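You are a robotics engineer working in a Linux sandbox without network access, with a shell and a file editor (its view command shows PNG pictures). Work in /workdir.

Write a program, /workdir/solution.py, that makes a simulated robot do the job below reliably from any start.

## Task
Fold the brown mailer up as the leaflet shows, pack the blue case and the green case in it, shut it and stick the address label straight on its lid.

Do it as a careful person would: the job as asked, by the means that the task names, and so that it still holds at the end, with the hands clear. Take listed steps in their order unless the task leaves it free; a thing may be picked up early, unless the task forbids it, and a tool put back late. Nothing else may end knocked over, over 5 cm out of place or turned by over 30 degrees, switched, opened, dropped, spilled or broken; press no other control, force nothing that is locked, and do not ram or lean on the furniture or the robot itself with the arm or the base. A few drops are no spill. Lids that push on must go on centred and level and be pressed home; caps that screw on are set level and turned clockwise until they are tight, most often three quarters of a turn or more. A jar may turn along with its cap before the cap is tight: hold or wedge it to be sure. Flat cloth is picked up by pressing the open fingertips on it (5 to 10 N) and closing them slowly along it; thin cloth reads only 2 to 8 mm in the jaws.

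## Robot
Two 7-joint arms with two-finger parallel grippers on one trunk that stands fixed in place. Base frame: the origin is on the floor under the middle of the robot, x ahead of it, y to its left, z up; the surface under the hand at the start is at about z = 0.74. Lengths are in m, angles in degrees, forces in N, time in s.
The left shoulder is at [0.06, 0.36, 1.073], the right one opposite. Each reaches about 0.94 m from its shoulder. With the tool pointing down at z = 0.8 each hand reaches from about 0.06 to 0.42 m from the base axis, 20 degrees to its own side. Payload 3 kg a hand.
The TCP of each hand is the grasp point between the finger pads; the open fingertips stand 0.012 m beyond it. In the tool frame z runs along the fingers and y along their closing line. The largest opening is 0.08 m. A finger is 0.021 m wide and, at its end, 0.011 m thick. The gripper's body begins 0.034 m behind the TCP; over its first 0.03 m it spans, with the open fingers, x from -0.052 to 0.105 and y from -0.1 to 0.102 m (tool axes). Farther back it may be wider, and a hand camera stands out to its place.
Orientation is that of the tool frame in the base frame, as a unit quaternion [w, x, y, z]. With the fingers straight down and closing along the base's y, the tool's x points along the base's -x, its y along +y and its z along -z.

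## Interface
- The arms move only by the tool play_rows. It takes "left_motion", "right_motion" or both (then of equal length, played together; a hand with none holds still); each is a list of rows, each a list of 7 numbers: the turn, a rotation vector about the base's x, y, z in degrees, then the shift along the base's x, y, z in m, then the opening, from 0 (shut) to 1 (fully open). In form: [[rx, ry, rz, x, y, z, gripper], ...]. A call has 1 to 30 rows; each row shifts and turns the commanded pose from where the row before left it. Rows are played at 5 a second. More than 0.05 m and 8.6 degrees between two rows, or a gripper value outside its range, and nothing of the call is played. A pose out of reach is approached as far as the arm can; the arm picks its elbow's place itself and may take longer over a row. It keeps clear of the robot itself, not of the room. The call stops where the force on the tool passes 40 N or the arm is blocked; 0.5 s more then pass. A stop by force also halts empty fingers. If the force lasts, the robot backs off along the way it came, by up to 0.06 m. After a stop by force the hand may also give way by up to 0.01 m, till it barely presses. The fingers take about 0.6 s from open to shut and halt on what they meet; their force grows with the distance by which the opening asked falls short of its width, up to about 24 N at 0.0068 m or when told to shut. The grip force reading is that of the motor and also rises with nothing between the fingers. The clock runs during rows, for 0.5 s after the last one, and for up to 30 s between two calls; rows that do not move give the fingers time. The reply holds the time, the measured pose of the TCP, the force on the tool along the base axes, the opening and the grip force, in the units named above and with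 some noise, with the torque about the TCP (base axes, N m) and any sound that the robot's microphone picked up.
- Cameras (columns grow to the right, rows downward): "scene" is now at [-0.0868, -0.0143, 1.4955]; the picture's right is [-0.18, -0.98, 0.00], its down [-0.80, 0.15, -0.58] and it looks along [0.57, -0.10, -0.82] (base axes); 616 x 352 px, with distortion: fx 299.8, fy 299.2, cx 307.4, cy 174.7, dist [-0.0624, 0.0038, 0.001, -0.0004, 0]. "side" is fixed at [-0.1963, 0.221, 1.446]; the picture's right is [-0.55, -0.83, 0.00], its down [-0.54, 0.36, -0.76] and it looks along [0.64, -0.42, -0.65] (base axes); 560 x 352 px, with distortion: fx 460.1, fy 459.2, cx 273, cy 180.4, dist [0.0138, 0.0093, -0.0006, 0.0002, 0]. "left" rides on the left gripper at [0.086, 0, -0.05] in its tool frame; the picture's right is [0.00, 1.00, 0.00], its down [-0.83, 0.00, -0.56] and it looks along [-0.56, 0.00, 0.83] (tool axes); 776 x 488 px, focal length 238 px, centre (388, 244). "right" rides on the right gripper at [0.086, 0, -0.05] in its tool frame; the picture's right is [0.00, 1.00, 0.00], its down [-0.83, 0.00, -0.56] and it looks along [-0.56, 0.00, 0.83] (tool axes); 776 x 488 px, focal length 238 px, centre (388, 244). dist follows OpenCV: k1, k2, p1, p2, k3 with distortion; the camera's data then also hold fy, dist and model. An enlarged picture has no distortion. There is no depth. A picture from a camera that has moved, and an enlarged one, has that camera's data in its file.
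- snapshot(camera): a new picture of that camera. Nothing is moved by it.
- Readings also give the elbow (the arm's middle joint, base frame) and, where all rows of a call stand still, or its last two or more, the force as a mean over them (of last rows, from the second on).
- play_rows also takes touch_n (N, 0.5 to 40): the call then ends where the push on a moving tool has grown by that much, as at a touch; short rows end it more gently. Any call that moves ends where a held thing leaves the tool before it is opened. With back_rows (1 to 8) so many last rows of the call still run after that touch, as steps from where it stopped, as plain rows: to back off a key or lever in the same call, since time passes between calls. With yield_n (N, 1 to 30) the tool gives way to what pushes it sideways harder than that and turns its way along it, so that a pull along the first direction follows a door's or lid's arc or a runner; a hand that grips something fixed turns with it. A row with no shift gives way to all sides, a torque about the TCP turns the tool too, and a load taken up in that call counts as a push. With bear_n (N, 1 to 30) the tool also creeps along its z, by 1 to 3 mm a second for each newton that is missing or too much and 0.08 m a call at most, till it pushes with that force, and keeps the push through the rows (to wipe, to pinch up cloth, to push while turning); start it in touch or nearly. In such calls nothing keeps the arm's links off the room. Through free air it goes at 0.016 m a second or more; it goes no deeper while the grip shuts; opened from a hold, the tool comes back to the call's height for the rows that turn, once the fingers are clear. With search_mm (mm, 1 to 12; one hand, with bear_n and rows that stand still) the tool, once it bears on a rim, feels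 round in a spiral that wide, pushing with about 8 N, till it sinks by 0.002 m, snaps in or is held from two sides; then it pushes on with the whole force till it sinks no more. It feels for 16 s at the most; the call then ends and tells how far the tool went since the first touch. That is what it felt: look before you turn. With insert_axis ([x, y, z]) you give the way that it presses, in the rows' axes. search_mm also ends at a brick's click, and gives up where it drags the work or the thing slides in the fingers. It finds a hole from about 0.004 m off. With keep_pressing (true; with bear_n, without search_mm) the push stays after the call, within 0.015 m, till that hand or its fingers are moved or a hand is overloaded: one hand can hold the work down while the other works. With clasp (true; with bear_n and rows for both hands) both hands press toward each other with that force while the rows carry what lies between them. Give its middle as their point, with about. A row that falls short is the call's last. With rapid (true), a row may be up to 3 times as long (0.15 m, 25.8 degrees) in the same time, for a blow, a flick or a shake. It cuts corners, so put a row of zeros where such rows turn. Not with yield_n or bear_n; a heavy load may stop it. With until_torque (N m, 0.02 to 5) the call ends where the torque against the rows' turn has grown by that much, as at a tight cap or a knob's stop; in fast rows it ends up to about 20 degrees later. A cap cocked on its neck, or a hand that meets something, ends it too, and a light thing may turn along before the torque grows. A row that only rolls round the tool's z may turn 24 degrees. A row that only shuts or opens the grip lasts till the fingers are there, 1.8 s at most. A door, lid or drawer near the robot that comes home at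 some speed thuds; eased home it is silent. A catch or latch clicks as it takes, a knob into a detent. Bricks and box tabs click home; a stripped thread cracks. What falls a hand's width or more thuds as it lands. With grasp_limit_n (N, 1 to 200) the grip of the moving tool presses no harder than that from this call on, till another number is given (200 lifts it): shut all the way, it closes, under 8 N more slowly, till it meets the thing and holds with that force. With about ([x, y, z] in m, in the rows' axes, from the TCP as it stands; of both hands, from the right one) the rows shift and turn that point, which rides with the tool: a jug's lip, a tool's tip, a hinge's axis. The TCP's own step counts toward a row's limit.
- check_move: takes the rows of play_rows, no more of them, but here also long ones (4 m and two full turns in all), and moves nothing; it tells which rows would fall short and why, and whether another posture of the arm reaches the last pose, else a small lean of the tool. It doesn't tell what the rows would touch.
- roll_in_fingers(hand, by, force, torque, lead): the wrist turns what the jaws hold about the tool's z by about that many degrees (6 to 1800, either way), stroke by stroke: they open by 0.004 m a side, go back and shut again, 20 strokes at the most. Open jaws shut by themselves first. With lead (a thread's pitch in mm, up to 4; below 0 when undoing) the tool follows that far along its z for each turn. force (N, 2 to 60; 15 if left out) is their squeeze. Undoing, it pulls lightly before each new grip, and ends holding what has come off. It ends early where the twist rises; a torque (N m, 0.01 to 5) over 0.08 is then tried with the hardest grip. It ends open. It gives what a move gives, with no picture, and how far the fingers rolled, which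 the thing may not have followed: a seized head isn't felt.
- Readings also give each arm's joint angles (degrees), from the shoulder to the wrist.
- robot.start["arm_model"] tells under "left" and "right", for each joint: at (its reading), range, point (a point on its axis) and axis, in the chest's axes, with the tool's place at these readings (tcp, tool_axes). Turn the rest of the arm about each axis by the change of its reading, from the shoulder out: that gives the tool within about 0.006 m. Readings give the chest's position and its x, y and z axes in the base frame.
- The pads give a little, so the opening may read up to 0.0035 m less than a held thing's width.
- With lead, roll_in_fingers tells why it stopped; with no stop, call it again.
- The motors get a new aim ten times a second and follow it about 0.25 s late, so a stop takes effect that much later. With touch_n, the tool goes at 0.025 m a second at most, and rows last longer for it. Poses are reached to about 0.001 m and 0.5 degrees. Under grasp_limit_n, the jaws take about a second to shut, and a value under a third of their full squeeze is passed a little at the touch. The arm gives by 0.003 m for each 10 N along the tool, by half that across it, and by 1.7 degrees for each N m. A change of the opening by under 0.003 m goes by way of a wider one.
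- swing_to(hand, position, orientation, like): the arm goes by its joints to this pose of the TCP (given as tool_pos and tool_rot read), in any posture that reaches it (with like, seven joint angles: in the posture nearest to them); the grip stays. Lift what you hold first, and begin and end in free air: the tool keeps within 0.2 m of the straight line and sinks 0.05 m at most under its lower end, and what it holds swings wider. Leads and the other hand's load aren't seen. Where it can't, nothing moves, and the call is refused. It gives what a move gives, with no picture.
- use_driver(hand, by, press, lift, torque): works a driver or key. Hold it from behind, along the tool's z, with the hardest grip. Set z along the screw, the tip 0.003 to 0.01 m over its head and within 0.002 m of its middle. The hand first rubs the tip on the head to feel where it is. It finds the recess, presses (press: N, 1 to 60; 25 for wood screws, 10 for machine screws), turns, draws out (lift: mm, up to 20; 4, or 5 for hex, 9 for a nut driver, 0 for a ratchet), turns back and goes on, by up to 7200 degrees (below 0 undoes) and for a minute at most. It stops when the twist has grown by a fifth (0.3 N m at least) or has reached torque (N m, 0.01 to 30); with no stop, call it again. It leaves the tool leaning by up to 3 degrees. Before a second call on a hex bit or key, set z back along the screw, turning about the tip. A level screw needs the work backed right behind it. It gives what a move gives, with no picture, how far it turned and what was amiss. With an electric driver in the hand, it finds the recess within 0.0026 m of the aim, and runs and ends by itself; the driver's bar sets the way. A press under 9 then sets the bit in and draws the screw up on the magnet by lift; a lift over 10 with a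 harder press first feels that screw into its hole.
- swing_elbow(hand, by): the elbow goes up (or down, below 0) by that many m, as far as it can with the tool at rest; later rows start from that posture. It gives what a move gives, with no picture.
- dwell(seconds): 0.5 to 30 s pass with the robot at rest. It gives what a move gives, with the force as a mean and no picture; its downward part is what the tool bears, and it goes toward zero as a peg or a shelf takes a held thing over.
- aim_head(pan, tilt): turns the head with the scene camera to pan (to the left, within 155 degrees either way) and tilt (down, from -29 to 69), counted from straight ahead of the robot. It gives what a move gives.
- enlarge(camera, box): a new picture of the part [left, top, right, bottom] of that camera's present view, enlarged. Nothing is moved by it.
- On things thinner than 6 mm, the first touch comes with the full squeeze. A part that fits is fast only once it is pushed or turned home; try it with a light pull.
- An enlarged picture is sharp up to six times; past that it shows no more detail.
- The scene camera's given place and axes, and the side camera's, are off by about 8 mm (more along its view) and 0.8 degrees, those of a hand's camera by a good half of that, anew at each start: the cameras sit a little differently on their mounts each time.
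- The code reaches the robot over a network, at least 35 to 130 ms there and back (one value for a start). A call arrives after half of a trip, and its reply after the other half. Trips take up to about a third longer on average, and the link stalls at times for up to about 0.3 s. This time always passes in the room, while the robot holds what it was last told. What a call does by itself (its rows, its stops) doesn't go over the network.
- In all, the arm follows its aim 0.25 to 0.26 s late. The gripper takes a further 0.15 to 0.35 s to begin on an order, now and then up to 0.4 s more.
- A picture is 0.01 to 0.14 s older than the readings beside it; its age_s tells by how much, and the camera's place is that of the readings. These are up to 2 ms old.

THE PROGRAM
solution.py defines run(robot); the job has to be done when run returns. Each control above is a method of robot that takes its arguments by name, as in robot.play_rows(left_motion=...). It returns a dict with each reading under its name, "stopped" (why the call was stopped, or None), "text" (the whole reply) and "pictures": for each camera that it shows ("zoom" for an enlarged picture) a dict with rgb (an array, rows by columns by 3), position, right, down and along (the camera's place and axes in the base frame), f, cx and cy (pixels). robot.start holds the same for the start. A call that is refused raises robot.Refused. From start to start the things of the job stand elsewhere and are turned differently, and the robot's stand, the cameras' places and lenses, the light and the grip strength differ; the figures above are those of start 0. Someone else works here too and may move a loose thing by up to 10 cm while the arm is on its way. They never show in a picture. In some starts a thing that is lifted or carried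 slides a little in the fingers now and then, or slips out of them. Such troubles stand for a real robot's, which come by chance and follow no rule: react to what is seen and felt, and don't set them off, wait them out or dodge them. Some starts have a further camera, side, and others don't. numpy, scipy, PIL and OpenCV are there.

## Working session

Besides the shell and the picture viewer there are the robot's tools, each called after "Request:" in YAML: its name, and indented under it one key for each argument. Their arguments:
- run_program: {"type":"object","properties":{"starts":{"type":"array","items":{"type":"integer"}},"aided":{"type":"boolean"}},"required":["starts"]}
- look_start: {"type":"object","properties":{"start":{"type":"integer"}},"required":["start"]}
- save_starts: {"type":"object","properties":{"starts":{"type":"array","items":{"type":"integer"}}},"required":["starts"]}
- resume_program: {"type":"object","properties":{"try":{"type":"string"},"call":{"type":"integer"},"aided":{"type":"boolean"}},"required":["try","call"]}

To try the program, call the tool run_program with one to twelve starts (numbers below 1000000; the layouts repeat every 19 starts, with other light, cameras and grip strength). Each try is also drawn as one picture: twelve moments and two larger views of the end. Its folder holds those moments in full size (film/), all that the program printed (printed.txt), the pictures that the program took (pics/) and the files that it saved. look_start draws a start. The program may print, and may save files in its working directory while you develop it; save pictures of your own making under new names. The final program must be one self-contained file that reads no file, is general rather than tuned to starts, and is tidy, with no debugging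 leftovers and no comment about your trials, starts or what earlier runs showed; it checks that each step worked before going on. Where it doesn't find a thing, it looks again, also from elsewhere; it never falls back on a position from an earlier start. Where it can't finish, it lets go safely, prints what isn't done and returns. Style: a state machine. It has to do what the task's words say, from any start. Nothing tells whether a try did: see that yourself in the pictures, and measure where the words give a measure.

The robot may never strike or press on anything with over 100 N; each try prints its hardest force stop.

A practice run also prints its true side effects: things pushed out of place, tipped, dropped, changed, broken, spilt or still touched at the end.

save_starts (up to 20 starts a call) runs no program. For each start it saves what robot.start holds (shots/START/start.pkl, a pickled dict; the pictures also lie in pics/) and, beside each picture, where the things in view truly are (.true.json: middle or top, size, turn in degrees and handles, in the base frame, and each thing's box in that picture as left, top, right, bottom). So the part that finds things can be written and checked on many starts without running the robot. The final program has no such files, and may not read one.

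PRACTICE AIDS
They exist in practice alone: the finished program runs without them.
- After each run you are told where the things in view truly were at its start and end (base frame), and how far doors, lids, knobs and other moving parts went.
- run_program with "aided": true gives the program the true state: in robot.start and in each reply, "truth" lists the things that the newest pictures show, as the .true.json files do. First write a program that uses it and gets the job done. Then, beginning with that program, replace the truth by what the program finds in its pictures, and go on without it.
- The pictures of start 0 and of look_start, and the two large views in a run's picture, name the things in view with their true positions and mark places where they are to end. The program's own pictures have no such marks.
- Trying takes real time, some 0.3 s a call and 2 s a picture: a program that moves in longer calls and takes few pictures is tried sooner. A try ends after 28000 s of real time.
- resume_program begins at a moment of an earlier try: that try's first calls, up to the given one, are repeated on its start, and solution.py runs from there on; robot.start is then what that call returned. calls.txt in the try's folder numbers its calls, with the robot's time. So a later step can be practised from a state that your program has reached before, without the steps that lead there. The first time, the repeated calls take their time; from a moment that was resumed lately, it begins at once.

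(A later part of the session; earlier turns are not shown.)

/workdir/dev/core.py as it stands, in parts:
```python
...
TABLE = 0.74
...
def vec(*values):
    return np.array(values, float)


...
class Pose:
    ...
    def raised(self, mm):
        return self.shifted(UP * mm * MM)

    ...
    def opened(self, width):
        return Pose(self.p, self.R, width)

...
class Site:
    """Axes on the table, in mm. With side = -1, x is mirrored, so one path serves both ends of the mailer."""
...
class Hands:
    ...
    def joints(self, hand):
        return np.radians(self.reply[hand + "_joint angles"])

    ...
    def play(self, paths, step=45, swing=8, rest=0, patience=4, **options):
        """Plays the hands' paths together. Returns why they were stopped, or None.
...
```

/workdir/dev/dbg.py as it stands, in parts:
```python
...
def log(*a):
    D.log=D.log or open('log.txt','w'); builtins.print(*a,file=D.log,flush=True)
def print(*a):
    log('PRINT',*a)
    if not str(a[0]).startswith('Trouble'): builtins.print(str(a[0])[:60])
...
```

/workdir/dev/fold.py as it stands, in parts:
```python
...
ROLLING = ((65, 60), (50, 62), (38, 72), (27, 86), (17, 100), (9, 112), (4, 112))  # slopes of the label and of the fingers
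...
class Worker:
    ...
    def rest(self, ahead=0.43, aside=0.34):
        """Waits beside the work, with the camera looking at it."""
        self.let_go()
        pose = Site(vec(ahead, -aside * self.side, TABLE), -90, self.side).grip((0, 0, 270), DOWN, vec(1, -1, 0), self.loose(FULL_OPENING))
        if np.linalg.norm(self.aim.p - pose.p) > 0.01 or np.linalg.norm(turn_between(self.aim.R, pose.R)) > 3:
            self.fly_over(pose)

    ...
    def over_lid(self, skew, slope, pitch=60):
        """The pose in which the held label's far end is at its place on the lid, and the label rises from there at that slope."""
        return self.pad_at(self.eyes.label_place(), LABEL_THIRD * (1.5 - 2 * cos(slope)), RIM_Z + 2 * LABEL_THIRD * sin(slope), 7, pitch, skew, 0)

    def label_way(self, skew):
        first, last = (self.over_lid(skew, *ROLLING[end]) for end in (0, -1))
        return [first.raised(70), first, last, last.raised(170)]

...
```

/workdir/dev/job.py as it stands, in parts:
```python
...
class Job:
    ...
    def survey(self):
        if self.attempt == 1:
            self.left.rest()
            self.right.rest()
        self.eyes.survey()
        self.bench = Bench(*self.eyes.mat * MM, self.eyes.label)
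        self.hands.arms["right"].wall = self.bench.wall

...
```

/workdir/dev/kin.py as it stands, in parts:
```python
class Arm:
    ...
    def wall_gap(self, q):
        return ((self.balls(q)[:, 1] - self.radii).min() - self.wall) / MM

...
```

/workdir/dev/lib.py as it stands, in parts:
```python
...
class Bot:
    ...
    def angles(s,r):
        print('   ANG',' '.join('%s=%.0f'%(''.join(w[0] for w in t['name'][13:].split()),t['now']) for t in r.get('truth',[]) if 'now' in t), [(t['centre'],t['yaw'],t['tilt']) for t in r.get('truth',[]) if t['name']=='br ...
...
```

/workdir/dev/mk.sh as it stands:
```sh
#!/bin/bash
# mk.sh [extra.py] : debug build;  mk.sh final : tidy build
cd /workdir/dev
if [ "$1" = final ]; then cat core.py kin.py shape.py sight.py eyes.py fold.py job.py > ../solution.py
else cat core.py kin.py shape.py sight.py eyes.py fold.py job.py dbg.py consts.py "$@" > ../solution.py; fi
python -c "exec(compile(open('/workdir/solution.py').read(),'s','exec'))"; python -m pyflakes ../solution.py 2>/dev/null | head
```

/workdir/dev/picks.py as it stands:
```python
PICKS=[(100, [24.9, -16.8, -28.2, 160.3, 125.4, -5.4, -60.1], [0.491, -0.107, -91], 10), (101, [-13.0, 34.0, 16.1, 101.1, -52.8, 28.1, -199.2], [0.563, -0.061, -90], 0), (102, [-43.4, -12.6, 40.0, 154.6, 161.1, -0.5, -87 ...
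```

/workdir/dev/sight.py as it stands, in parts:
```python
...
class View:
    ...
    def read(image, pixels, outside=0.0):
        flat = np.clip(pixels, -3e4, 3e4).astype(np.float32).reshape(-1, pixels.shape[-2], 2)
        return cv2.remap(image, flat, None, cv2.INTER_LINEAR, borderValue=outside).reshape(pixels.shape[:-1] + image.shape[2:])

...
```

```bash
cd /workdir/dev; cat kin.py; cat dbg.py; cat e50.py; cat consts.py | head -30
```

```text
class Arm:
    """Kinematics of one arm, used to choose postures with the elbow up, off the joints' limits and off the wall."""

    EASY = np.radians([0, 0, 15, 110, 0, 70, -45])
    WEIGHTS = vec(0.15, 0.1, 0.3, 0, 0.2, 0.1, 0.1)
    MARGINS = np.radians([25, 25, 25, 15, 25, 25, 25])
    WALL_MARGIN = 0.06

    def __init__(self, hand, model, reply):
        self.wall = -np.inf
        chest, axes = np.array(reply["chest position"]), np.array(reply["chest axes"]).T
        self.at = np.radians(model["at"])
        self.low, self.high = np.radians(model["range"]).T
        self.points = chest + np.array(model["point"]) @ axes.T
        self.axes = np.array([unit(axes @ axis) for axis in model["axis"]])
        self.tcp = chest + axes @ model["tcp"]
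        self.tool = Rotation.from_matrix(axes @ np.array(model["tool_axes"]).T).as_matrix()
        self.cover(1 if hand == "right" else -1)

    def cover(self, side):
        """Covers the arm with balls; each is moved by the joints before its link."""
        points, axes = self.points, self.axes
        wrist = points[5] - axes[5] * ((points[5] - points[4]) @ axes[5])
        forearm = axes[4] * np.sign(axes[4] @ (wrist - points[3]))
        bulge = axes[5] * side

        def tool(*at):
            return self.tcp + self.tool @ at

        rods = [(2, points[1], points[2], 0.06), (3, points[3] - 0.06 * axes[3], points[3] + 0.06 * axes[3], 0.06),
                (4, wrist - 0.33 * forearm, wrist - 0.2 * forearm, 0.06), (5, wrist - 0.2 * forearm + 0.07 * bulge, wrist + 0.085 * bulge, 0.045),
                (5, wrist + 0.06 * bulge, wrist, 0.052), (6, wrist, tool(0, 0, -0.21), 0.052), (7, tool(0, 0, -0.25), tool(0, 0, -0.13), 0.045),
                (7, tool(0, -0.078, -0.07), tool(0, 0.078, -0.07), 0.035), (7, tool(-0.038, 0, -0.065), tool(0.095, 0, -0.067), 0.02)]
        self.links = np.repeat([link for link, *_ in rods], 7)
        self.centres = np.vstack([np.linspace(a, b, 7) for _, a, b, _ in rods])
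        self.radii = np.repeat([radius for *_, radius in rods], 7)

    def chain(self, q):
        """The tool's pose, the balls' centres, and the joints' points and axes at these angles."""
        turns, shifts = [np.eye(3)], [np.zeros(3)]
        for point, step in zip(self.points, Rotation.from_rotvec(self.axes * (q - self.at)[:, None]).as_matrix()):
            shifts.append(shifts[-1] + turns[-1] @ (point - step @ point))
            turns.append(turns[-1] @ step)
        turns, shifts = np.array(turns), np.array(shifts)
        return (Pose(turns[7] @ self.tcp + shifts[7], turns[7] @ self.tool, 0),
                np.einsum("nij,nj->ni", turns[self.links], self.centres) + shifts[self.links],
                np.einsum("nij,nj->ni", turns[:7], self.points) + shifts[:7], np.einsum("nij,nj->ni", turns[:7], self.axes))

    def balls(self, q):
        return self.chain(q)[1]

    def discomfort(self, q, balls):
        """How far a posture is from the easy one, and how near to the joints' limits and to the wall."""
        return (self.WEIGHTS * (q - self.EASY), 3 * np.maximum(0, self.MARGINS - np.minimum(q - self.low, self.high - q)),
                15 * np.maximum(0, self.wall + self.WALL_MARGIN + self.radii - balls[:, 1]) * (self.links < 7))

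    def strain(self, q):
        return np.sum(np.concatenate(self.discomfort(q, self.balls(q))) ** 2)

    def solve(self, pose, seed):
        """A comfortable posture near `seed` that reaches the pose, or None."""
        moved = np.arange(7) < self.links[:, None]

        def residuals(q):
            tool, balls, _, _ = self.chain(q)
            return np.concatenate([(tool.p - pose.p) * 300, np.radians(turn_between(pose.R, tool.R)) * 60, [q[2] - seed[2]], *self.discomfort(q, balls)])

        def slopes(q):
            tool, balls, points, axes = self.chain(q)
            _, crowded, walled = self.discomfort(q, balls)
            sideways = np.cross(axes, balls[:, None] - points)[..., 1] * moved * (walled > 0)[:, None]
            return np.vstack([np.cross(axes, tool.p - points).T * 300, axes.T * 60, np.eye(7)[2], np.diag(self.WEIGHTS),
                              3 * np.diag((crowded > 0) * np.sign(2 * q - self.low - self.high)), -15 * sideways])

        fit = least_squares(residuals, np.clip(seed, self.low + 0.07, self.high - 0.07), slopes,
                            bounds=(self.low + 0.06, self.high - 0.06), max_nfev=40, ftol=1e-3)
        return fit.x if np.linalg.norm(fit.fun[:6]) < 0.5 else None

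    def follow(self, q, path):
        """The postures on the way from pose to pose with the least motion, or None if the arm can't follow."""
        way = [q]
        for pose in path:
            for _ in range(60):
                tool, _, points, axes = self.chain(way[-1])
                error = np.r_[pose.p - tool.p, np.radians(turn_between(tool.R, pose.R)) / 4]
                size = np.linalg.norm(error)
                if size < 2 * MM:
                    break
                slopes = np.vstack([np.cross(axes, tool.p - points).T, axes.T / 4])
                way.append(np.clip(way[-1] + np.linalg.pinv(slopes) @ error * min(1, 0.025 / size), self.low + 0.05, self.high - 0.05))
            else:
                return None
        return way

    def postures(self, path):
        """The postures in which to begin a path, each after the worst strain on the way, the best first."""
        found = []
        for key in {1, len(path) // 2, len(path) - 1} if len(path) > 1 else {0}:
            for elbow, twist, roll in ((0, 0, -140), (-10, 0, -45), (30, 0, -45), (0, 0, 60), (10, 110, -45), (10, -70, -140)):
                q = self.solve(path[key], np.radians([20, 20, elbow, 110, twist, 55, roll]))
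                before = q is not None and self.follow(q, path[:key][::-1])
                after = before and self.follow(q, path[key + 1:])
                if after:
                    found.append((max(self.strain(passed) for passed in before + after), before[-1]))
        return sorted(found, key=lambda posture: posture[0])

    def effort(self, path):
        return min((strain for strain, _ in self.postures(path)), default=np.inf)

    def wall_gap(self, q):
        return ((self.balls(q)[:, 1] - self.radii).min() - self.wall) / MM

    def gap(self, q, other, other_q):
        """The least distance to the other arm, in mm."""
        return (np.linalg.norm(self.balls(q)[:, None] - other.balls(other_q), axis=2) - self.radii[:, None] - other.radii).min() / MM


import sys,pickle,builtins,copy,time,traceback
np.set_printoptions(precision=1,suppress=True,linewidth=220)
class D: log=None; state=''; looks=[]; n=0; pics=[]; told={}; T=[]; PEEK={}; E=None
def log(*a):
    D.log=D.log or open('log.txt','w'); builtins.print(*a,file=D.log,flush=True)
def print(*a):
    log('PRINT',*a)
    if not str(a[0]).startswith('Trouble'): builtins.print(str(a[0])[:60])
def short(n): return {'lid':'lid','tuck flap':'tuck'}.get(n,''.join(w[0] for w in n.split()))
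def angs(A): return ' '.join('%s=%.0f'%(short(k),v) for k,v in A.items() if abs(v)>2)
def parts(T): return {t['name'][13:]:t for t in T if t['name'].startswith('brown mailer')}
class Spy:
    def __init__(s,r): s.r=r; s.start=r.start; s.Refused=r.Refused; s.last=r.start
    def __getattr__(s,n):
        def f(**k):
            D.n+=1; fr=sys._getframe(1); names=[]
            while fr and fr.f_code.co_name!='run':
                if fr.f_code.co_name not in('move','move_both','play','swing_to','<lambda>','<listcomp>'): names.append('%s:%d'%(fr.f_code.co_name,fr.f_lineno))
                fr=fr.f_back
            try: r=getattr(s.r,n)(**k)
            except s.r.Refused as e: log(D.n,n,names[:2],'REFUSED',str(e)[:300]); raise
            if n in('snapshot','enlarge'): D.pics.append((D.n,next(iter(r['pictures'])))); D.T=D.T+(r.get('truth') or []); return r
            s.last=r; S=getattr(D.E,'site',None) or Site(vec(0,0,.74),0); t='%d t%.0f %s'%(D.n,r['clock'],'<'.join(names[:2]))
            for h in HANDS:
                if h+'_motion' in k or k.get('hand')==h or r['stopped']:
                    t+=' %s p%s F%s w%.1f'%(h[0].upper(),'[%.0f %.0f %.1f]'%tuple(S.local(np.array(r[h+'_tool_pos']))),S.components(np.array(r[h+'_force'])).round().astype(int),r[h+'_gripper_width']*1000)
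                    if n=='swing_to' or r['stopped'] or r[h+'_joint angles'][3]>163: t+=' q%s'%np.round(r[h+'_joint angles']).astype(int)
            extra=[l[:260] for l in r['text'].split('\n') if l and not l.startswith(('clock','left_','right_','chest','head','truth'))]
            extra=[l for l in extra if r['stopped'] or any(w in l for w in('heard','reach','short','meet','itself','lean','hardest','touch'))]
            log(t,*extra)
            who=names[0].split(':')[0] if names else ''
            if who in D.PEEK and 'truth' in s.start and n=='play_rows' and (who!='raise_flap' or 'bear_n' in k and D.state!='FRONT_FLAP'):
                D.n+=1; N=parts(s.r.snapshot(camera='left' if 'left_motion' in k else 'right').get('truth') or [])
                log('  PEEK #%d'%D.n,' '.join('%s=%s'%(short(k),N[k]['now']) for k in N if short(k) in D.PEEK[who].split()),'at %s %.1f'%(S.local(vec(*N['']['centre'])),wrap(N['']['yaw']-S.yaw)) if '' in N else '')
            return r
        return f
def watch(name):
    f=getattr(Eyes,name)
    def g(s,*a):
        top=not getattr(D,'inside',0); D.inside=getattr(D,'inside',0)+1; out=None; t0=time.process_time(); by=sys._getframe(1).f_code.co_name; by=sys._getframe(2).f_code.co_name if by in('look','find','in_box') else by
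        if top: D.pics=[]; D.T=[]; D.fits=[]; before=pickle.loads(pickle.dumps(dict(site=s.site and (s.site.origin,s.site.yaw),angles=s.angles,ranges=s.ranges,bent=s.bent,errors=s.cameras.errors,cov=s.cameras.covariance,balance=s.balance,mat=s.mat,cases={k:(v.origin,v.yaw) for k,v in s.cases.items()},label=s.label and (s.label.origin,s.label.yaw))))
        try: out=f(s,*a); return out
        except Trouble as e: out='LOST'; raise
        finally:
            D.inside-=1
            if top:
                D.looks.append(dict(kind=name,args=a,state=D.state,by=by,n=D.n,pics=D.pics,truth=D.T,before=before,reply={k:v for k,v in s.hands.reply.items() if k not in('pictures','truth','text')}))
                t='   %s %d #%d m%s cpu%.1f'%({'check_mailer':'look'}.get(name,name),len(D.looks)-1,D.n,'/'.join('%.2f'%m for m in D.fits[-3:]),time.process_time()-t0)
                if isinstance(out,str): t+=' LOST'
                N=parts(D.T); D.err=''
                if s.site and name not in('find_case','find_label'):
                    t+=' @%.0f %.0f %.1f %s'%(*s.site.origin[:2]*1000,s.site.yaw,angs(s.angles))
                    if '' in N: e=np.r_[-s.site.local(vec(*N['']['centre']))[:2],wrap(s.site.yaw-N['']['yaw'])]; D.err+=' e%s'%e if abs(e).max()>1.6 else ''; D.err+=' tilt%d'%N['']['tilt'] if N['']['tilt']>1 else ''
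                    D.err+=''.join(' %s:%s'%(short(k),v['now']) for k,v in N.items() if 'now' in v and abs(v['now']-s.angles[k])>5)
                    if D.err: t+=' TRUE'+D.err
                rise=0
                if isinstance(out,tuple): out,rise=out; t+=' rise %.1f'%rise
                if isinstance(out,Site):
                    c=[x for x in D.T if x['name']==('case' if name=='find_case' else 'address label')]; t+=' %s %s %.1f'%(a[:1],out.origin[:2]*1000,out.yaw)
                    if c: c=min(c,key=lambda x:np.linalg.norm(x['centre'][:2]-out.origin[:2])); t+=' err %s %.1f z%.0f tilt%s'%(out.origin[:2]*1000-vec(*c['centre'][:2])*1000,wrap(out.yaw-c['yaw'],180),c['centre'][2]*1000-740,c['tilt'])
                    if name=='find_stuck_label': print('label %s %.1f rise %.1f'%(s.site.local(out.origin)[:2],wrap(out.yaw-s.site.yaw,180),rise))
                if name=='share_in_box' and not isinstance(out,str): t+=' %s %.2f %s'%(a[0],out,{(*s.site.local(vec(*x['centre'])).round().astype(int).tolist(),round(wrap(x['yaw']-s.site.yaw,180)),x['tilt']) for x in D.T if x['name']=='case'})
                if name=='survey': t+=' mat %s'%s.mat
                log(t)
    setattr(Eyes,name,g)
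for _n in('survey','check_mailer','find_case','find_label','find_stuck_label','share_in_box'): watch(_n)
_fit=Cameras.fit
def fit(*a,**k): r=_fit(*a,**k); D.fits.append(r.matched); return r
Cameras.fit=fit
def run(robot):
    if 'arm_model' not in robot.start: robot.start['arm_model']=MODEL
    job=Job(Spy(robot)); D.E=job.eyes; D.model=robot.start['arm_model']
    def told(state,f):
        def g():
            D.state=state.name; log('=====',state.name,'call',D.n); D.err=''
            try: return f()
            finally:
                A=job.eyes.angles; S=job.eyes.site; new={k:v for k,v in A.items() if abs(v-D.told.get(k,0))>4}; D.told.update(new)
                log('PRINT %s t%.0f #%d'%(state.name,job.hands.reply['clock'],D.n),'@%.0f %.0f %.0f'%(*S.origin[:2]*1000,S.yaw) if S else '',' '.join('%s=%.0f'%(short(k),v) for k,v in new.items()),'TRUE'+D.err if D.err else '')
                pickle.dump(dict(looks=D.looks,model=D.model),open('looks.pkl','wb'))
        return g
    job.steps={k:told(k,f) for k,f in job.steps.items()}
    first=tweak(job)
    try:
        if first is not False: job.run(*[first] if first else [])
    except Exception: log('PRINT CRASH',traceback.format_exc()); raise
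def tweak(job): pass
D.PEEK={'tip_lid':'bw lid tuck','tuck_in':'fw bw lid tuck','press_lid':'fw bw lid tuck'}
LAYOUTS=[(0.268,-0.562,0.456,-0.49),(0.42,-0.518,0.675,-0.398),(0.368,-0.514,0.571,-0.422),(0.324,-0.514,0.498,-0.437),(0.224,-0.514,0.513,-0.339),(0.32,-0.566,0.416,-0.479),(0.524,-0.514,0.797,-0.39),(0.372,-0.562,0.434,-0.477),(0.424,-0.562,0.65,-0.473),(0.268,-0.614,0.549,-0.439),(0.42,-0.514,0.64,-0.358),(0.428,-0.514,0.561,-0.444),(0.42,-0.514,0.625,-0.434),(0.472,-0.562,0.661,-0.47),(0.276,-0.566,0.551,-0.466),(0.32,-0.614,0.603,-0.527),(0.424,-0.514,0.496,-0.402),(0.424,-0.518,0.515,-0.418),(0.416,-0.518,0.629,-0.439)]
MODEL={'left': {'at': [20.43, -3.72, 5.09, 125.94, 0.39, 57.77, 25.32], 'range': [[-164.0, 164.0], [-99.0, 99.0], [-164.0, 164.0], [6.0, 174.0], [-164.0, 164.0], [-33.0, 179.0], [-209.0, 119.0]], 'point': [[0.06, 0.36, 0.0], [0.06, 0.36, 0.0], [0.0408, 0.3672, 0.3153], [0.1151, 0.3317, 0.3207], [0.4483, 0.1735, 0.1856], [0.4483, 0.1735, 0.1856], [0.5278, 0.1359, 0.0786]], 'axis': [[0.0, 0.0, -1.0], [0.3491, 0.9371, 0.0], [0.0608, -0.0227, -0.9979], [0.4307, 0.9025, 0.0058], [-0.7647, 0.3615, 0.5334], [0.4274, 0.9041, 0.0], [0.0, 0.0, 1.0]], 'slides': [False, False, False, False, False, False, False], 'tcp': [0.5278, 0.1359, -0.0214], 'tool_axes': [[-1.0, -0.0003, 0.0], [-0.0003, 1.0, 0.0], [0.0, 0.0, -1.0]]}, 'right': {'at': [3.0, -0.87, 0.99, 130.07, 0.02, 50.8, 3.96], 'range': [[-164.0, 164.0], [-99.0, 99.0], [-164.0, 164.0], [6.0, 174.0], [-164.0, 164.0], [-33.0, 179.0], [-209.0, 119.0]], 'point': [[0.06, -0.36, 0.0], [0.06, -0.36, 0.0], [0.0552, -0.3603, 0.316], [0.1375, -0.3545, 0.3172], [0.4864, -0.3302, 0.1385], [0.4864, -0.3302, 0.1385], [0.5742, -0.3241, 0.0315]], 'axis': [[0.0, 0.0, 1.0], [-0.0524, 0.9986, 0.0], [-0.0152, -0.0008,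 0.9999], [-0.0696, 0.9976, -0.0003], [0.7731, 0.0538, -0.632], [-0.0694, 0.9976, 0.0], [0.0001, 0.0, -1.0]], 'slides': [False, False, False, False, False, False, False], 'tcp': [0.5742, -0.3241, -0.0685], 'tool_axes': [[-1.0, -0.0003, -0.0001], [-0.0003, 1.0, 0.0], [0.0001, 0.0, -1.0]]}}
```

```bash
cd /workdir; ls; ls -d data/* | tail -5; ls tries 2>/dev/null | tail -5; cat dev/sum.sh dev/sec.sh; grep -rh REFUSED data/070/*/log.txt 2>/dev/null | cut -c1-400 | sed 's/^[0-9]* //' | sort | uniq -c | sort -rn | head
```

```text
data
dev
pics
runs
shots
solution.py
start0
data/065_start9
data/067
data/068
data/069
data/070
#!/bin/bash
r=$1; shift; for k in "$@"; do echo "== $k"; grep -E "PRINT|PEEK|walls" /workdir/runs/${r}_start$k/log.txt | grep -v -E "^PRINT (SURVEY|Not done|CLEAR)" | sed 's/^PRINT //; s/; the commanded pose.*//; s/(the readings are from after the stop)//; s/^Trouble [^:]*:/  !/; s/hand was stopped: stopped in//; s/the force on the tool passed its limit at//' | cut -c1-${W:-150}; done
#!/bin/bash
# sec.sh run start STATE nth : one section of a log
awk -v s="===== $3 " -v n="${4:-1}" 'index($0,"=====")==1{on=0; if(index($0,s)==1){c++; if(c==n||n==0) on=1}} on' /workdir/runs/$1_start$2/log.txt | grep -v -E "STALE|^PRINT [A-Z_]+ t" | sed 's/<[a-z_]*:[0-9]*//; s/ stale:.*//; s/; the commanded pose.*//; s/(the readings are from after the stop)//' | cut -c1-${5:-200}
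     65 swing_to ['swing:237', 'lay_label:1588'] REFUSED it found no way there; nothing moved
```

```bash
cd /workdir/dev; cat e52.py; cat e51.py; cat picks.py | cut -c1-250 | head -8; cat stub.py
```

```text
def tweak(job):
    job.survey(); E=job.eyes; R=job.right; H=job.hands; A=H.arms['right']; R.take_label(E.find_label); R.rest(); A.wall=-.58
    restp,restq=R.aim.opened(0),H.joints('right')
    def go(p,q): return H.swing_to('right',p,q)
    def home():
        if np.linalg.norm(H.measured('right').p-restp.p)<.01: return
        if not go(restp,restq): log('home refused'); R.rise(0); H.swing('right',restp)
    def to_pick(p,q):
        if np.linalg.norm(H.measured('right').p-p.p)<.01: return True
        home()
        if go(p,q): return True
        w=A.follow(q,[p.raised(100)])
        if go(p.raised(100),w[-1]): H.play({'right':[p.opened(0)]}); return True
    for k,q,site,skew in [c for c in PICKS if c[0] in(104,110,52,102,100,106,28,111,105)]:
        q=np.radians(q); p=A.chain(q)[0]; E.site=Site(vec(*site[:2],TABLE),site[2]); E.angles['back wall']=90
        first,last=(R.over_lid(skew,*ROLLING[i]) for i in(0,-1)); way=R.label_way(skew); q0=A.postures(way)[0][1]; t='%d'%k
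        goals=dict(A=first.raised(70),C=first.raised(170),B=last.raised(170),V=R.over_lid(0,30,90).raised(170))
        for n,g in goals.items():
            w=A.follow(q0,[g])
            if w is None: t+=' %s-'%n; continue
            if not to_pick(p,q): t+=' nopick'; break
            t+=' %s%d'%(n,go(g,w[-1]))
        if to_pick(p,q):
            z=p.R[:,2]; ax=np.cross(z,DOWN); up=Pose(p.p+UP*.1,turn(ax,np.degrees(np.arcsin(np.linalg.norm(ax))))@p.R,0)
            s=H.play({'right':[up]}); t+=' lev:%s G%d'%(s and s[:30],go(goals['V'],A.follow(q0,[goals['V']])[-1]))
        for n in 'BV':
            home(); t+=' D%s%d'%(n,go(goals[n],A.follow(q0,[goals[n]])[-1]))
        log('RES',t)
    return False
def tweak(job):
    job.survey(); E=job.eyes; R=job.right; H=job.hands
    g=job.bench.ends['left']; E.site=Site(g.origin+vec(.012,0,0),-88); E.angles['back wall']=90
    R.take_label(E.find_label); way=R.label_way(R.skew); q0=H.joints('right'); p0=R.aim
    P=[q for _,q in H.arms['right'].postures(way)]
    n=D.n; ok=any(H.swing_halfway('right',way[0],q) for q in P); print('half %s %d %s'%(ok,D.n-n,np.degrees(H.joints('right')).round().astype(int)))
    n=D.n; H.swing('right',*way); print('goal %d %s'%(D.n-n,np.degrees(H.joints('right')).round().astype(int)))
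    job.robot.snapshot(camera='right'); job.robot.snapshot(camera='scene')
    return False
PICKS=[(100, [24.9, -16.8, -28.2, 160.3, 125.4, -5.4, -60.1], [0.491, -0.107, -91], 10), (101, [-13.0, 34.0, 16.1, 101.1, -52.8, 28.1, -199.2], [0.563, -0.061, -90], 0), (102, [-43.4, -12.6, 40.0, 154.6, 161.1, -0.5, -87.9], [0.48, -0.103, -88], 20),
"""kinematic dry run of the whole job: python stub.py layouts"""
import pickle,sys,io,contextlib,multiprocessing as mp,traceback
from lay import things
from obst import boxes,clearance,ROD
for f in('core.py','kin.py','shape.py','fold.py','job.py','consts.py'): exec(compile(open('/workdir/dev/'+f).read(),f,'exec'))
def caller():
    fr=sys._getframe(2); out=[]
    while fr: out.append(fr.f_code.co_name); fr=fr.f_back
    return out
class R:
    class Refused(Exception): pass
    def __init__(s,k):
        s.start=st=dict(pickle.load(open(f'/workdir/shots/{k}/start.pkl','rb'))); st['arm_model']=MODEL; s.s=dict(st,text='',stopped=None); s.A={h:Arm(h,MODEL[h],st) for h in HANDS}; s.notes={}; s.t=0
        s.q={h:np.radians(st[h+'_joint angles']) for h in HANDS}; s.P={h:s.A[h].chain(s.q[h])[0] for h in HANDS}; s.w={h:.08 for h in HANDS}; s.wall=LAYOUTS[k][1]-.015; s.A['right'].wall=s.wall; s.B=boxes(k,LAYOUTS[k][1],LAYOUTS[k][0]); s.out()
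    def out(s):
        for h in HANDS:
            q=Rotation.from_matrix(s.P[h].R).as_quat(); s.s.update({h+'_tool_pos':s.P[h].p,h+'_tool_rot':[q[3],*q[:3]],h+'_gripper_width':s.w[h],h+'_joint angles':np.degrees(s.q[h]),h+'_force':[0,0,24*(getattr(s,'keep',0)==h)]})
        return dict(s.s)
    def note(s,what,v,h):
        c=caller(); n=[x for x in c if x in vars(Worker) and x not in('move','bear','land','carry','travel','approach','fly_over') or x=='drag']; k=(G.state[:8],h[0],n[0] if n else '',what)
        if V and k not in s.notes and what!='q4':
            fr=sys._getframe(1); ls=[]
            while fr: ls+=['%s:%d'%(fr.f_code.co_name,fr.f_lineno)]*(fr.f_code.co_filename=='fold.py' and fr.f_code.co_name!='move'); fr=fr.f_back
            G.v.append('     ! %s %s %s q%s p%s'%(k,round(v),ls[:3],np.degrees(s.q[h]).round().astype(int),(s.P[h].p*1000).round().astype(int)))
        s.notes[k]=min(s.notes.get(k,999),v)
    def check(s,h):
        o=HANDS[h=='left']; g=s.A[h].gap(s.q[h],s.A[o],s.q[o]); w=s.A[h].wall_gap(s.q[h]); q4=np.degrees(s.q[h][3])
        if g<15: s.note('gap',g,h)
        for n,(v,i) in clearance(s.B,s.A[h].balls(s.q[h]),s.A[h].radii).items():
            if v<(30 if n=='pin' else 18) and not(n=='label feeder' and G.state=='LABEL' and i//7>6): s.note(n.split()[-1]+'/'+ROD[i//7],v,h)
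        if w<3: s.note('wall',w,h)
        if q4>166: s.note('q4',-q4,h)
    def play_rows(s,**k):
        c=caller(); s.s['text']='click' if 'latch_side' in c else ''
        for h in HANDS:
            rows=k.get(h+'_motion',[]); assert len(rows)<=30
            if rows: s.t+=(.2*len(rows)+.6)/(1+('left_motion' in k and 'right_motion' in k))
            if rows and getattr(s,'keep',0)==h: s.keep=0
            if rows and k.get('keep_pressing'): s.keep=h
            for r in rows:
                assert np.linalg.norm(r[:3])<=8.6 and np.linalg.norm(r[3:6])<=0.05 and 0<=r[6]<=1,r
                s.P[h]=Pose(s.P[h].p+r[3:6],Rotation.from_rotvec(r[:3],degrees=True).as_matrix()@s.P[h].R,0); s.w[h]=max(r[6]*.08,.051 if {'take_case','carry'}&set(c) else .002)
                q=s.A[h].follow(s.q[h],[s.P[h]])
                if q is None: s.note('REACH',0,h)
                else: s.q[h]=q[-1]
                s.check(h)
        return s.out()
    def swing_to(s,hand,position,orientation,like):
        s.t+=3; a=s.q[hand]
        if G.state.startswith(V): G.v.append('   %s %s swing %s'%(G.state,hand,np.degrees(np.radians(like)).round().astype(int)))
        for q in np.linspace(a,np.radians(like),10): s.q[hand]=q; s.check(hand)
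        if abs(a-s.q[hand])[:6].max()>np.radians(130): s.note('bigswing',-np.degrees(abs(a-s.q[hand]).max()),hand)
        s.P[hand]=Pose(vec(*position),Rotation.from_quat([*orientation[1:],orientation[0]]).as_matrix(),0); return s.out()
class G: state=''
V=tuple(sys.argv[2].split(',')) if len(sys.argv)>2 else ()
class Eyes:
    def __init__(s,r,h):
        T=things(G.k); g=lambda n:[Site(vec(*t['c'][:2],TABLE),t['yaw']) for t in T if t['name']==n]
        s.site=g('brown mailer')[0]; s.cases=dict(zip(CASES,g('case'))); s.label=g('address label')[0]; G.E=s; s.n=0; s.mat=vec(*LAYOUTS[G.k][:2])*1000
        s.angles={p:0. for p in ['front wall','back wall','lid','tuck flap']+[h+' '+p for h in HANDS for p in('front ear','back ear','outer wall','wall top','inner wall','lid wing')]}
    def check_mailer(s): s.n+=1
    def foresee(s,g,m=()): s.angles.update(g)
    def foresee_move(s,about,shift,by):
        o=about+shift*.93+turn(UP,by*.93)@(s.site.origin-about); s.site=Site(vec(*o[:2],TABLE),s.site.yaw+by*.93)
    def settle(s): pass
    def slopes(s): return s.angles['back wall'],s.angles['back wall']+s.angles['lid']
    def survey(s): pass
    def find_case(s,c): G.c=c; return s.cases[c]
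    def share_in_box(s,c): return 1
    def find_label(s): return s.label
    def find_stuck_label(s): return s.label_place(),0
    def label_place(s): return Site(s.site.point((19,0,0)),s.site.yaw)
_draw=Worker.draw
def draw(s,goal): _draw(s,goal); G.E.site=Site(goal.origin+vec(*DXY,0),goal.yaw+DYAW)
Worker.draw=draw
import os; DYAW=float(os.environ.get('DYAW',0)); DXY=eval(os.environ.get('DXY','0,0'))
_park=Worker.park_case
def park(s,place,o): _park(s,place,o); G.E.cases[G.c]=place
Worker.park_case=park
_sw=Hands.swing
def sw(s,hand,*path):
    try: return _sw(s,hand,*path)
    except Trouble:
        a=s.arms[hand]; o=HANDS[hand=='left']; P=a.postures(list(path)); G.v.append('   NOWAY %s %s now %s'%(hand,[p.p.round(3) for p in path],np.degrees(s.joints(hand)).round())+''.join('\n      %.1f %s gap %.0f wall %.0f'%(c,np.degrees(q).round(),a.gap(q,s.arms[o],s.joints(o)),a.wall_gap(q)) for c,q in P[:3])); raise KeyboardInterrupt
Hands.swing=sw
def one(k):
    G.k=k; G.v=[]; r=R(k); o=io.StringIO()
    with contextlib.redirect_stdout(o):
        try:
            job=Job(r)
            def told(st,f):
                def g(): G.state=st.name; return f()
                return g
            job.steps={k:told(k,f) for k,f in job.steps.items()}; job.run()
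        except KeyboardInterrupt: print('NOWAY',G.state,G.v[-1])
        except Exception: traceback.print_exc(file=o)
    if V: return '\n'.join([str(k)]+G.v)
    return '%d t%.0f looks %d %s  %s'%(k,r.t,G.E.n,o.getvalue().strip()[:600].replace('The mailer is folded, packed, shut and labelled.','ok'),'; '.join('%s %.0f'%(' '.join(a),abs(v) if a[3] in('q4','bigswing') else v) for a,v in r.notes.items()))
with mp.Pool(2) as p:
    for s in p.imap(one,eval(sys.argv[1])): print(s,flush=True)
```

```bash
cd /workdir/dev; ls ../runs | tail -8; sed -i 's/        if go(p.raised(100),w\[-1\]): H.play/        if w is not None and go(p.raised(100),w[-1]): H.play/' e52.py; ./mk.sh picks.py e52.py; grep -h RES ../runs/073*/log.txt | head; DYAW=-3 timeout 500 python stub.py "[4,9]"
```

```text
070_start110
070_start111
071_start102
071_start104
071_start105
071_start110
072_start110
073_start110
4 t846 looks 68 ok  CLEAR l park_case leaflet/body -37; CLEAR l park_case leaflet/l7 -33; CLEAR l park_case leaflet/l6 -25; CLEAR l park_case leaflet/cam -17; CLEAR l rise leaflet/body -10; ARRANGE l rise leaflet/body -5; ARRANGE r drag q4 168; FRONT_FL r hold q4 167; PLACE r rise q4 167; TUCK_FLA l raise_flap leaflet/body -37; TUCK_FLA l raise_flap gap 4; TUCK_FLA l seat_pad gap 10; TUCK_FLA l seat_pad leaflet/body -30; BACK_WAL r let_go gap 7; BACK_WAL l rise leaflet/body 12; BACK_WAL l hold q4 167; BACK_WAL l hold pin/cam 25; BACK_WAL r pinch_tuck leaflet/body -36; BACK_WAL r pinch leaflet/body -5; BACK_WAL r draw_back_wall leaflet/body 1; BACK_WAL r crease_wall leaflet/cam 4; FRONT_WA l let_go pin/cam 25; FRONT_WA l rise pin/cam 30; FRONT_WA l rise q4 167; FRONT_WA l draw q4 167; RIGHT_BA r fold_ear feeder/l7 14; RIGHT_BA r fold_ear leaflet/body -35; RIGHT_BA r fold_ear feeder/l6 9; NUDGE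 r nudge_back_wall leaflet/cam 3; LEFT_BAC l fold_ear leaflet/body -37; PACK l take_case leaflet/body -10; PACK l take_case leaflet/cam -17; PACK l take_case leaflet/l7 -20; PACK l take_case leaflet/l6 -25; PACK l pack_case leaflet/l7 -20; PACK l pack_case leaflet/body -36; LEFT_WIN l fold_wing leaflet/body -37; RIGHT_WI r fold_wing leaflet/body -16; LABEL r lay_label bigswing 288
9 t870 looks 70 ok  CLEAR l park_case leaflet/body -23; CLEAR l park_case leaflet/cam -20; CLEAR l park_case leaflet/l7 -17; CLEAR l rise leaflet/body -9; ARRANGE r drag q4 169; FRONT_FL r rise q4 166; TUCK_FLA l raise_flap leaflet/body 0; TUCK_FLA l seat_pad leaflet/body 0; BACK_WAL l hold pin/cam 20; BACK_WAL r pinch_tuck leaflet/body 10; BACK_WAL r draw_back_wall q4 170; FRONT_WA l let_go pin/cam 20; FRONT_WA l rise pin/cam 25; RIGHT_BA r fold_ear feeder/l7 15; RIGHT_BA r fold_ear leaflet/body -7; RIGHT_BA r fold_ear feeder/l6 11; LEFT_BAC l fold_ear leaflet/body -25; PACK l take_case leaflet/body -10; PACK l pack_case leaflet/body -27; PACK l take_case leaflet/cam -20; PACK l take_case leaflet/l7 -17; PACK l pack_case leaflet/cam -15; LEFT_WIN l fold_wing leaflet/body -5; LABEL r lay_label bigswing 280
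```

Request:
run_program:
  starts: [110]
  aided: true

```text
start 110: the program ran to its end; ended at 127 s after 104 calls; force stops 0; side effects: order label is still touched; picture: runs/074_start110/film.png
truly, at the start (base frame, m): brown mailer middle [0.49, -0.317, 0.742], turned 85.0 degrees; case middle [0.452, 0.128, 0.748], turned 87.0 degrees; brown mailer inside top [0.486, -0.316, 0.743], turned 85.0 degrees; case middle [0.404, -0.038, 0.748], turned 136.0 degrees; address label middle [0.603, -0.527, 0.815], turned -79.0 degrees; brown mailer right inner wall middle [0.504, -0.141, 0.742], turned to -0.0 degrees (shut 90.0, open 0.0); brown mailer right wall top middle [0.502, -0.172, 0.742], turned to -0.0 degrees (shut 90.0, open 0.0); brown mailer right outer wall middle [0.499, -0.205, 0.742], turned to -0.0 degrees (shut 90.0, open 0.0); brown mailer right front ear middle [0.57, -0.224, 0.742], turned to -0.0 degrees (shut 90.0, open 0.0); brown mailer left back ear middle [0.409, -0.41, 0.742], turned to 0.0 degrees (shut 90.0, open 0.0); brown mailer left inner wall middle [0.475, -0.492, 0.742], turned to -0.0 degrees (shut 90.0, open 0.0); brown mailer left wall top middle [0.478, -0.461, 0.742], turned to -0.0 degrees (shut 90.0, open 0.0); brown mailer left lid wing middle [0.335, -0.397, 0.742], turned to -0.0 degrees (shut 90.0, open 0.0); brown mailer right back ear middle [0.425, -0.211, 0.742], turned to -0.0 degrees (shut 90.0, open 0.0); brown mailer left outer wall middle [0.48, -0.429, 0.742], turned to -0.0 degrees (shut 90.0, open 0.0); brown mailer back wall middle [0.415, -0.311, 0.742], turned to -0.1 degrees (shut 90.0, open 0.0)
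truly, at the end (base frame, m): brown mailer middle [0.49, -0.317, 0.742], turned 85.0 degrees; case middle [0.452, 0.128, 0.748], turned 87.0 degrees; brown mailer inside top [0.486, -0.316, 0.743], turned 85.0 degrees; case middle [0.404, -0.038, 0.748], turned 136.0 degrees; address label middle [0.43, -0.34, 0.991], turned 45.0 degrees; brown mailer back wall middle [0.415, -0.311, 0.742], turned to -0.1 degrees (shut 90.0, open 0.0); brown mailer left back ear middle [0.409, -0.41, 0.742], turned to 0.0 degrees (shut 90.0, open 0.0); brown mailer lid middle [0.343, -0.305, 0.742], turned to -0.1 degrees (shut 90.0, open 0.0); brown mailer left outer wall middle [0.48, -0.429, 0.742], turned to -0.0 degrees (shut 90.0, open 0.0); brown mailer left lid wing middle [0.335, -0.397, 0.742], turned to -0.0 degrees (shut 90.0, open 0.0); brown mailer right back ear middle [0.425, -0.211, 0.742], turned to -0.0 degrees (shut 90.0, open 0.0); brown mailer left wall top middle [0.478, -0.461, 0.742], turned to -0.0 degrees (shut 90.0, open 0.0); brown mailer front wall middle [0.564, -0.323, 0.742], turned to -0.0 degrees (shut 90.0, open 0.0); brown mailer left front ear middle [0.554, -0.422, 0.742], turned to -0.0 degrees (shut 90.0, open 0.0); brown mailer right lid wing middle [0.351, -0.212, 0.742], turned to -0.0 degrees (shut 90.0, open 0.0); brown mailer right outer wall middle [0.499, -0.205, 0.742], turned to -0.0 degrees (shut 90.0, open 0.0)
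truly, parts that move: brown mailer right inner wall turns from 90 (shut) to 0 (open) degrees: -0 at the start, -0 to -0 on the way, -0 at the end; brown mailer right wall top turns from 90 (shut) to 0 (open) degrees: -0 at the start, -0 to -0 on the way, -0 at the end; brown mailer right outer wall turns from 90 (shut) to 0 (open) degrees: -0 at the start, -0 to -0 on the way, -0 at the end; brown mailer right front ear turns from 90 (shut) to 0 (open) degrees: -0 at the start, -0 to -0 on the way, -0 at the end; brown mailer left back ear turns from 90 (shut) to 0 (open) degrees: 0 at the start, 0 to 0 on the way, 0 at the end; brown mailer left inner wall turns from 90 (shut) to 0 (open) degrees: -0 at the start, -0 to -0 on the way, -0 at the end; brown mailer left wall top turns from 90 (shut) to 0 (open) degrees: -0 at the start, -0 to -0 on the way, -0 at the end; brown mailer left lid wing turns from 90 (shut) to 0 (open) degrees: -0 at the start, -0 to -0 on the way, -0 at the end
```

```bash
cd /workdir; grep -h -E "RES|refused|CRASH" runs/074_start110/log.txt; grep -h "swing_to\|R p" runs/074_start110/log.txt | sed -n 1,70p | cut -c1-140
```

```text
RES 100 nopick DB0 DV0
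RES 102 nopick DB0 DV0
RES 104 A0 C0 B0 V0 lev:stopped in row 2 (right hand): G0 DB0 DV0
home refused
RES 105 A0 C0 B0 V0 lev:None G0 DB0 DV0
RES 106 A0 C0 B0 V0 lev:None G0 DB0 DV0
RES 110 A0 C0 B0 V0 lev:None G0 DB0 DV0
RES 111 A0 C0 B0 V0 lev:None G0 DB0 DV0
RES 28 A0 C0 B0 V0 lev:stopped in row 4 (right hand): G0 DB0 DV0
RES 52 nopick DB0 DV0
6 t20 rise:1057<take_label:1584 R p[-194 100 346.3] F[1 0 0] w59.9
7 t23 swing_into:253<<genexpr>:219 R p[-206 -105 154.1] F[0 1 0] w59.9 q[-27  13  13 137  71  11  -5]
10 t25 take_label:1586<tweak:2146 R p[-208 -104 119.6] F[0 0 1] w59.9
13 t29 take_label:1588<tweak:2146 R p[-203 -118 82.9] F[-1  0  0] w59.9
14 t30 take_label:1590<tweak:2146 R p[-203 -118 82.9] F[0 0 0] w44.0
15 t32 take_label:1590<tweak:2146 R p[-204 -113 87.4] F[0 1 1] w30.2
16 t33 take_label:1590<tweak:2146 R p[-205 -111 89.9] F[1 1 0] w15.9
17 t34 take_label:1590<tweak:2146 R p[-206 -109 91.4] F[ 0 -2  0] w0.3
18 t37 take_label:1592<tweak:2146 R p[-202 -120 151.2] F[ 0  0 -1] w0.3
19 t38 take_label:1593<tweak:2146 R p[-164 -117 180.4] F[ 0  0 -1] w0.3
20 t39 rise:1057<fly_over:1063 R p[-163 -115 251.9] F[ 0 -1 -1] w0.3
21 t42 swing_into:253<<genexpr>:219 R p[-27 58 281.8] F[0 0 0] w0.3 q[ -7 -28  10 154   6  54 -46]
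22 swing_to ['go:2148', 'to_pick:2155'] REFUSED it found no way there; nothing moved
23 swing_to ['go:2148', 'to_pick:2155'] REFUSED it found no way there; nothing moved
24 swing_to ['go:2148', 'tweak:2171'] REFUSED it found no way there; nothing moved
25 swing_to ['go:2148', 'tweak:2171'] REFUSED it found no way there; nothing moved
26 swing_to ['go:2148', 'to_pick:2155'] REFUSED it found no way there; nothing moved
27 swing_to ['go:2148', 'to_pick:2157'] REFUSED it found no way there; nothing moved
28 swing_to ['go:2148', 'to_pick:2155'] REFUSED it found no way there; nothing moved
29 swing_to ['go:2148', 'to_pick:2157'] REFUSED it found no way there; nothing moved
30 swing_to ['go:2148', 'tweak:2171'] REFUSED it found no way there; nothing moved
31 swing_to ['go:2148', 'tweak:2171'] REFUSED it found no way there; nothing moved
32 t50 go:2148<to_pick:2155 R p[246 51 178.8] F[1 0 0] w0.3 q[  -1    1   -3  147  -69   22 -181]
33 swing_to ['go:2148', 'tweak:2166'] REFUSED it found no way there; nothing moved
34 swing_to ['go:2148', 'tweak:2166'] REFUSED it found no way there; nothing moved
35 swing_to ['go:2148', 'tweak:2166'] REFUSED it found no way there; nothing moved
36 swing_to ['go:2148', 'tweak:2166'] REFUSED it found no way there; nothing moved
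37 t54 tweak:2169 L p[-65 67 321.7] F[1 0 0] w79.8 q[39 19  3 94 -1 67 43] R p[246 53 188.3] F[1 0 1] w0.3 q[ -93   30   92  145  -83   48 -
38 swing_to ['go:2148', 'tweak:2169'] REFUSED it found no way there; nothing moved
39 t59 go:2148<home:2151 R p[191 -58 282.0] F[0 0 0] w0.3 q[ -6 -28   9 154   6  54 -47]
40 swing_to ['go:2148', 'tweak:2171'] REFUSED it found no way there; nothing moved
41 swing_to ['go:2148', 'tweak:2171'] REFUSED it found no way there; nothing moved
42 t64 go:2148<to_pick:2155 R p[268 118 181.1] F[0 0 0] w0.3 q[  -3   12    6  133  -62   18 -182]
43 swing_to ['go:2148', 'tweak:2166'] REFUSED it found no way there; nothing moved
44 swing_to ['go:2148', 'tweak:2166'] REFUSED it found no way there; nothing moved
45 swing_to ['go:2148', 'tweak:2166'] REFUSED it found no way there; nothing moved
46 swing_to ['go:2148', 'tweak:2166'] REFUSED it found no way there; nothing moved
47 t68 tweak:2169 R p[265 116 282.2] F[0 0 0] w0.3
48 swing_to ['go:2148', 'tweak:2169'] REFUSED it found no way there; nothing moved
49 swing_to ['go:2148', 'home:2151'] REFUSED it found no way there; nothing moved
50 t69 rise:1057<home:2151 R p[267 118 281.8] F[0 0 0] w0.3
51 t75 swing_into:253<<genexpr>:219 R p[435 -82 282.0] F[0 0 0] w0.3 q[-17 -24  -1 152  -1  53 -63]
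52 t76 swing_into:255<<genexpr>:219 R p[293 -81 281.8] F[0 0 0] w0.3
53 swing_to ['go:2148', 'tweak:2171'] REFUSED it found no way there; nothing moved
54 swing_to ['go:2148', 'tweak:2171'] REFUSED it found no way there; nothing moved
55 swing_to ['go:2148', 'to_pick:2155'] REFUSED it found no way there; nothing moved
56 t81 go:2148<to_pick:2157 R p[351 44 281.5] F[0 1 0] w0.3 q[ -9 -14   6 154  22   9  48]
57 t82 to_pick:2157<tweak:2165 R p[353 44 180.7] F[0 0 1] w0.3
58 swing_to ['go:2148', 'tweak:2166'] REFUSED it found no way there; nothing moved
59 swing_to ['go:2148', 'tweak:2166'] REFUSED it found no way there; nothing moved
60 swing_to ['go:2148', 'tweak:2166'] REFUSED it found no way there; nothing moved
61 swing_to ['go:2148', 'tweak:2166'] REFUSED it found no way there; nothing moved
62 t85 tweak:2169 R p[351 44 281.1] F[0 0 0] w0.2
63 swing_to ['go:2148', 'tweak:2169'] REFUSED it found no way there; nothing moved
64 t88 go:2148<home:2151 R p[282 -76 281.7] F[-1  0  1] w0.5 q[ -5 -28   8 154   5  54 -46]
65 swing_to ['go:2148', 'tweak:2171'] REFUSED it found no way there; nothing moved
66 swing_to ['go:2148', 'tweak:2171'] REFUSED it found no way there; nothing moved
67 t93 go:2148<to_pick:2155 R p[338 86 182.4] F[0 0 0] w0.5 q[ -7  11   3 139  67  -3  10]
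68 swing_to ['go:2148', 'tweak:2166'] REFUSED it found no way there; nothing moved
69 swing_to ['go:2148', 'tweak:2166'] REFUSED it found no way there; nothing moved
70 swing_to ['go:2148', 'tweak:2166'] REFUSED it found no way there; nothing moved
71 swing_to ['go:2148', 'tweak:2166'] REFUSED it found no way there; nothing moved
72 t95 tweak:2169 R p[338 85 282.1] F[0 0 1] w0.5
73 swing_to ['go:2148', 'tweak:2169'] REFUSED it found no way there; nothing moved
74 t99 go:2148<home:2151 R p[182 -70 281.3] F[0 1 0] w0.5 q[ -5 -28   8 154   5  54 -46]
75 swing_to ['go:2148', 'tweak:2171'] REFUSED it found no way there; nothing moved
76 swing_to ['go:2148', 'tweak:2171'] REFUSED it found no way there; nothing moved
77 swing_to ['go:2148', 'to_pick:2155'] REFUSED it found no way there; nothing moved
78 t103 go:2148<to_pick:2157 R p[324 -34 283.4] F[0 0 1] w0.5 q[ -8 -27  12 164  39  14  30]
79 t104 to_pick:2157<tweak:2165 R p[324 -34 183.7] F[ 0  0 -1] w0.5
```

```bash
cd /workdir/dev; cat > e53.py <<'EOF'
def tweak(job):
    job.survey(); E=job.eyes; R=job.right; H=job.hands; A=H.arms['right']
    def q(): return np.degrees(H.joints('right')).round().astype(int)
    for k,q0,site,skew in PICKS[::2]:
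        R.rest()
        E.site=Site(vec(*site[:2],TABLE),site[2]); E.angles['back wall']=90
        way=R.label_way(skew); t='%d %s sk%d'%(k,site,skew)
        for n,g in (('B',[way[3]]),('A',[way[0]]),('F',[way[1].raised(10)]),('L',[R.over_lid(skew,*s).raised(10) for s in ROLLING]),('U',[way[3]])):
            s=H.play({'right':[p.opened(0) for p in g]},step=25 if n in 'BAU' else 8,swing=8 if n in 'BAU' else 4); t+='\n     %s %s %s wall%.0f'%(n,q(),s and s[:40],A.wall_gap(H.joints('right')))
        log('RES',t)
    return False
EOF
./mk.sh picks.py e53.py; python - <<'EOF'
exec(open('/workdir/dev/picks.py').read())
for p in PICKS: print(p)
EOF
```

```text
(100, [24.9, -16.8, -28.2, 160.3, 125.4, -5.4, -60.1], [0.491, -0.107, -91], 10)
(101, [-13.0, 34.0, 16.1, 101.1, -52.8, 28.1, -199.2], [0.563, -0.061, -90], 0)
(102, [-43.4, -12.6, 40.0, 154.6, 161.1, -0.5, -87.9], [0.48, -0.103, -88], 20)
(103, [0.5, 14.1, -1.7, 132.4, 65.9, 5.5, 0.2], [0.503, -0.089, -89], 10)
(104, [-16.9, 0.7, 12.7, 146.9, -68.9, 22.4, -181.1], [0.482, -0.147, -88], 10)
(105, [-2.8, 11.9, 5.6, 133.1, -62.1, 18.1, -182.2], [0.511, -0.046, -90], 0)
(106, [8.0, 5.2, -1.9, 143.3, 92.6, -2.3, -15.2], [0.49, -0.055, -87], 10)
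(107, [14.5, 15.9, -7.3, 126.7, 115.0, -7.0, -43.3], [0.499, -0.057, -86], 20)
(108, [7.3, 15.7, -7.9, 132.6, 50.0, 2.7, 41.0], [0.518, -0.102, -88], 0)
(109, [-7.7, 1.9, 8.0, 147.4, 78.5, 4.5, 3.2], [0.502, -0.107, -92], 0)
(110, [-3.9, 11.0, 0.0, 138.5, 69.7, -2.6, 7.7], [0.489, -0.155, -87], 10)
(111, [11.2, -4.6, -0.5, 152.9, 105.6, 0.2, -33.1], [0.498, -0.039, -86], 10)
(21, [-4.0, 12.3, 15.4, 130.6, 121.6, -17.6, -12.8], [0.477, -0.046, -87], 0)
(25, [-12.6, 34.0, 15.8, 101.1, -52.6, 28.1, -199.1], [0.568, -0.044, -87], 0)
(27, [0.9, 14.8, -2.1, 131.8, 66.6, 5.5, -0.4], [0.489, -0.096, -88], 10)
(28, [-5.8, 0.4, 1.6, 147.1, -68.7, 22.3, -181.2], [0.476, -0.144, -89], 10)
(29, [2.8, 12.0, 0.3, 132.9, -59.9, 18.1, -182.4], [0.499, -0.044, -87], 0)
(30, [9.7, 5.0, -3.6, 143.5, 92.6, -2.3, -15.0], [0.49, -0.051, -90], 10)
(31, [15.4, 15.9, -8.3, 126.9, 114.1, -6.7, -42.3], [0.498, -0.055, -89], 20)
(34, [-3.1, 10.9, -0.4, 138.7, 69.7, -2.7, 7.8], [0.475, -0.151, -88], 10)
(36, [-15.0, -1.9, 25.0, 151.6, 94.2, -1.4, -0.4], [0.499, -0.05, -84], 0)
(37, [10.9, 15.6, -4.3, 127.7, 107.9, -5.9, -38.7], [0.492, -0.055, -86], 20)
(42, [7.0, -0.7, -11.9, 150.7, -91.3, -2.3, -183.0], [0.499, -0.048, -84], 0)
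(52, [-4.8, 7.8, 8.2, 134.9, 128.7, -10.1, -45.4], [0.476, -0.105, -89], 10)
```

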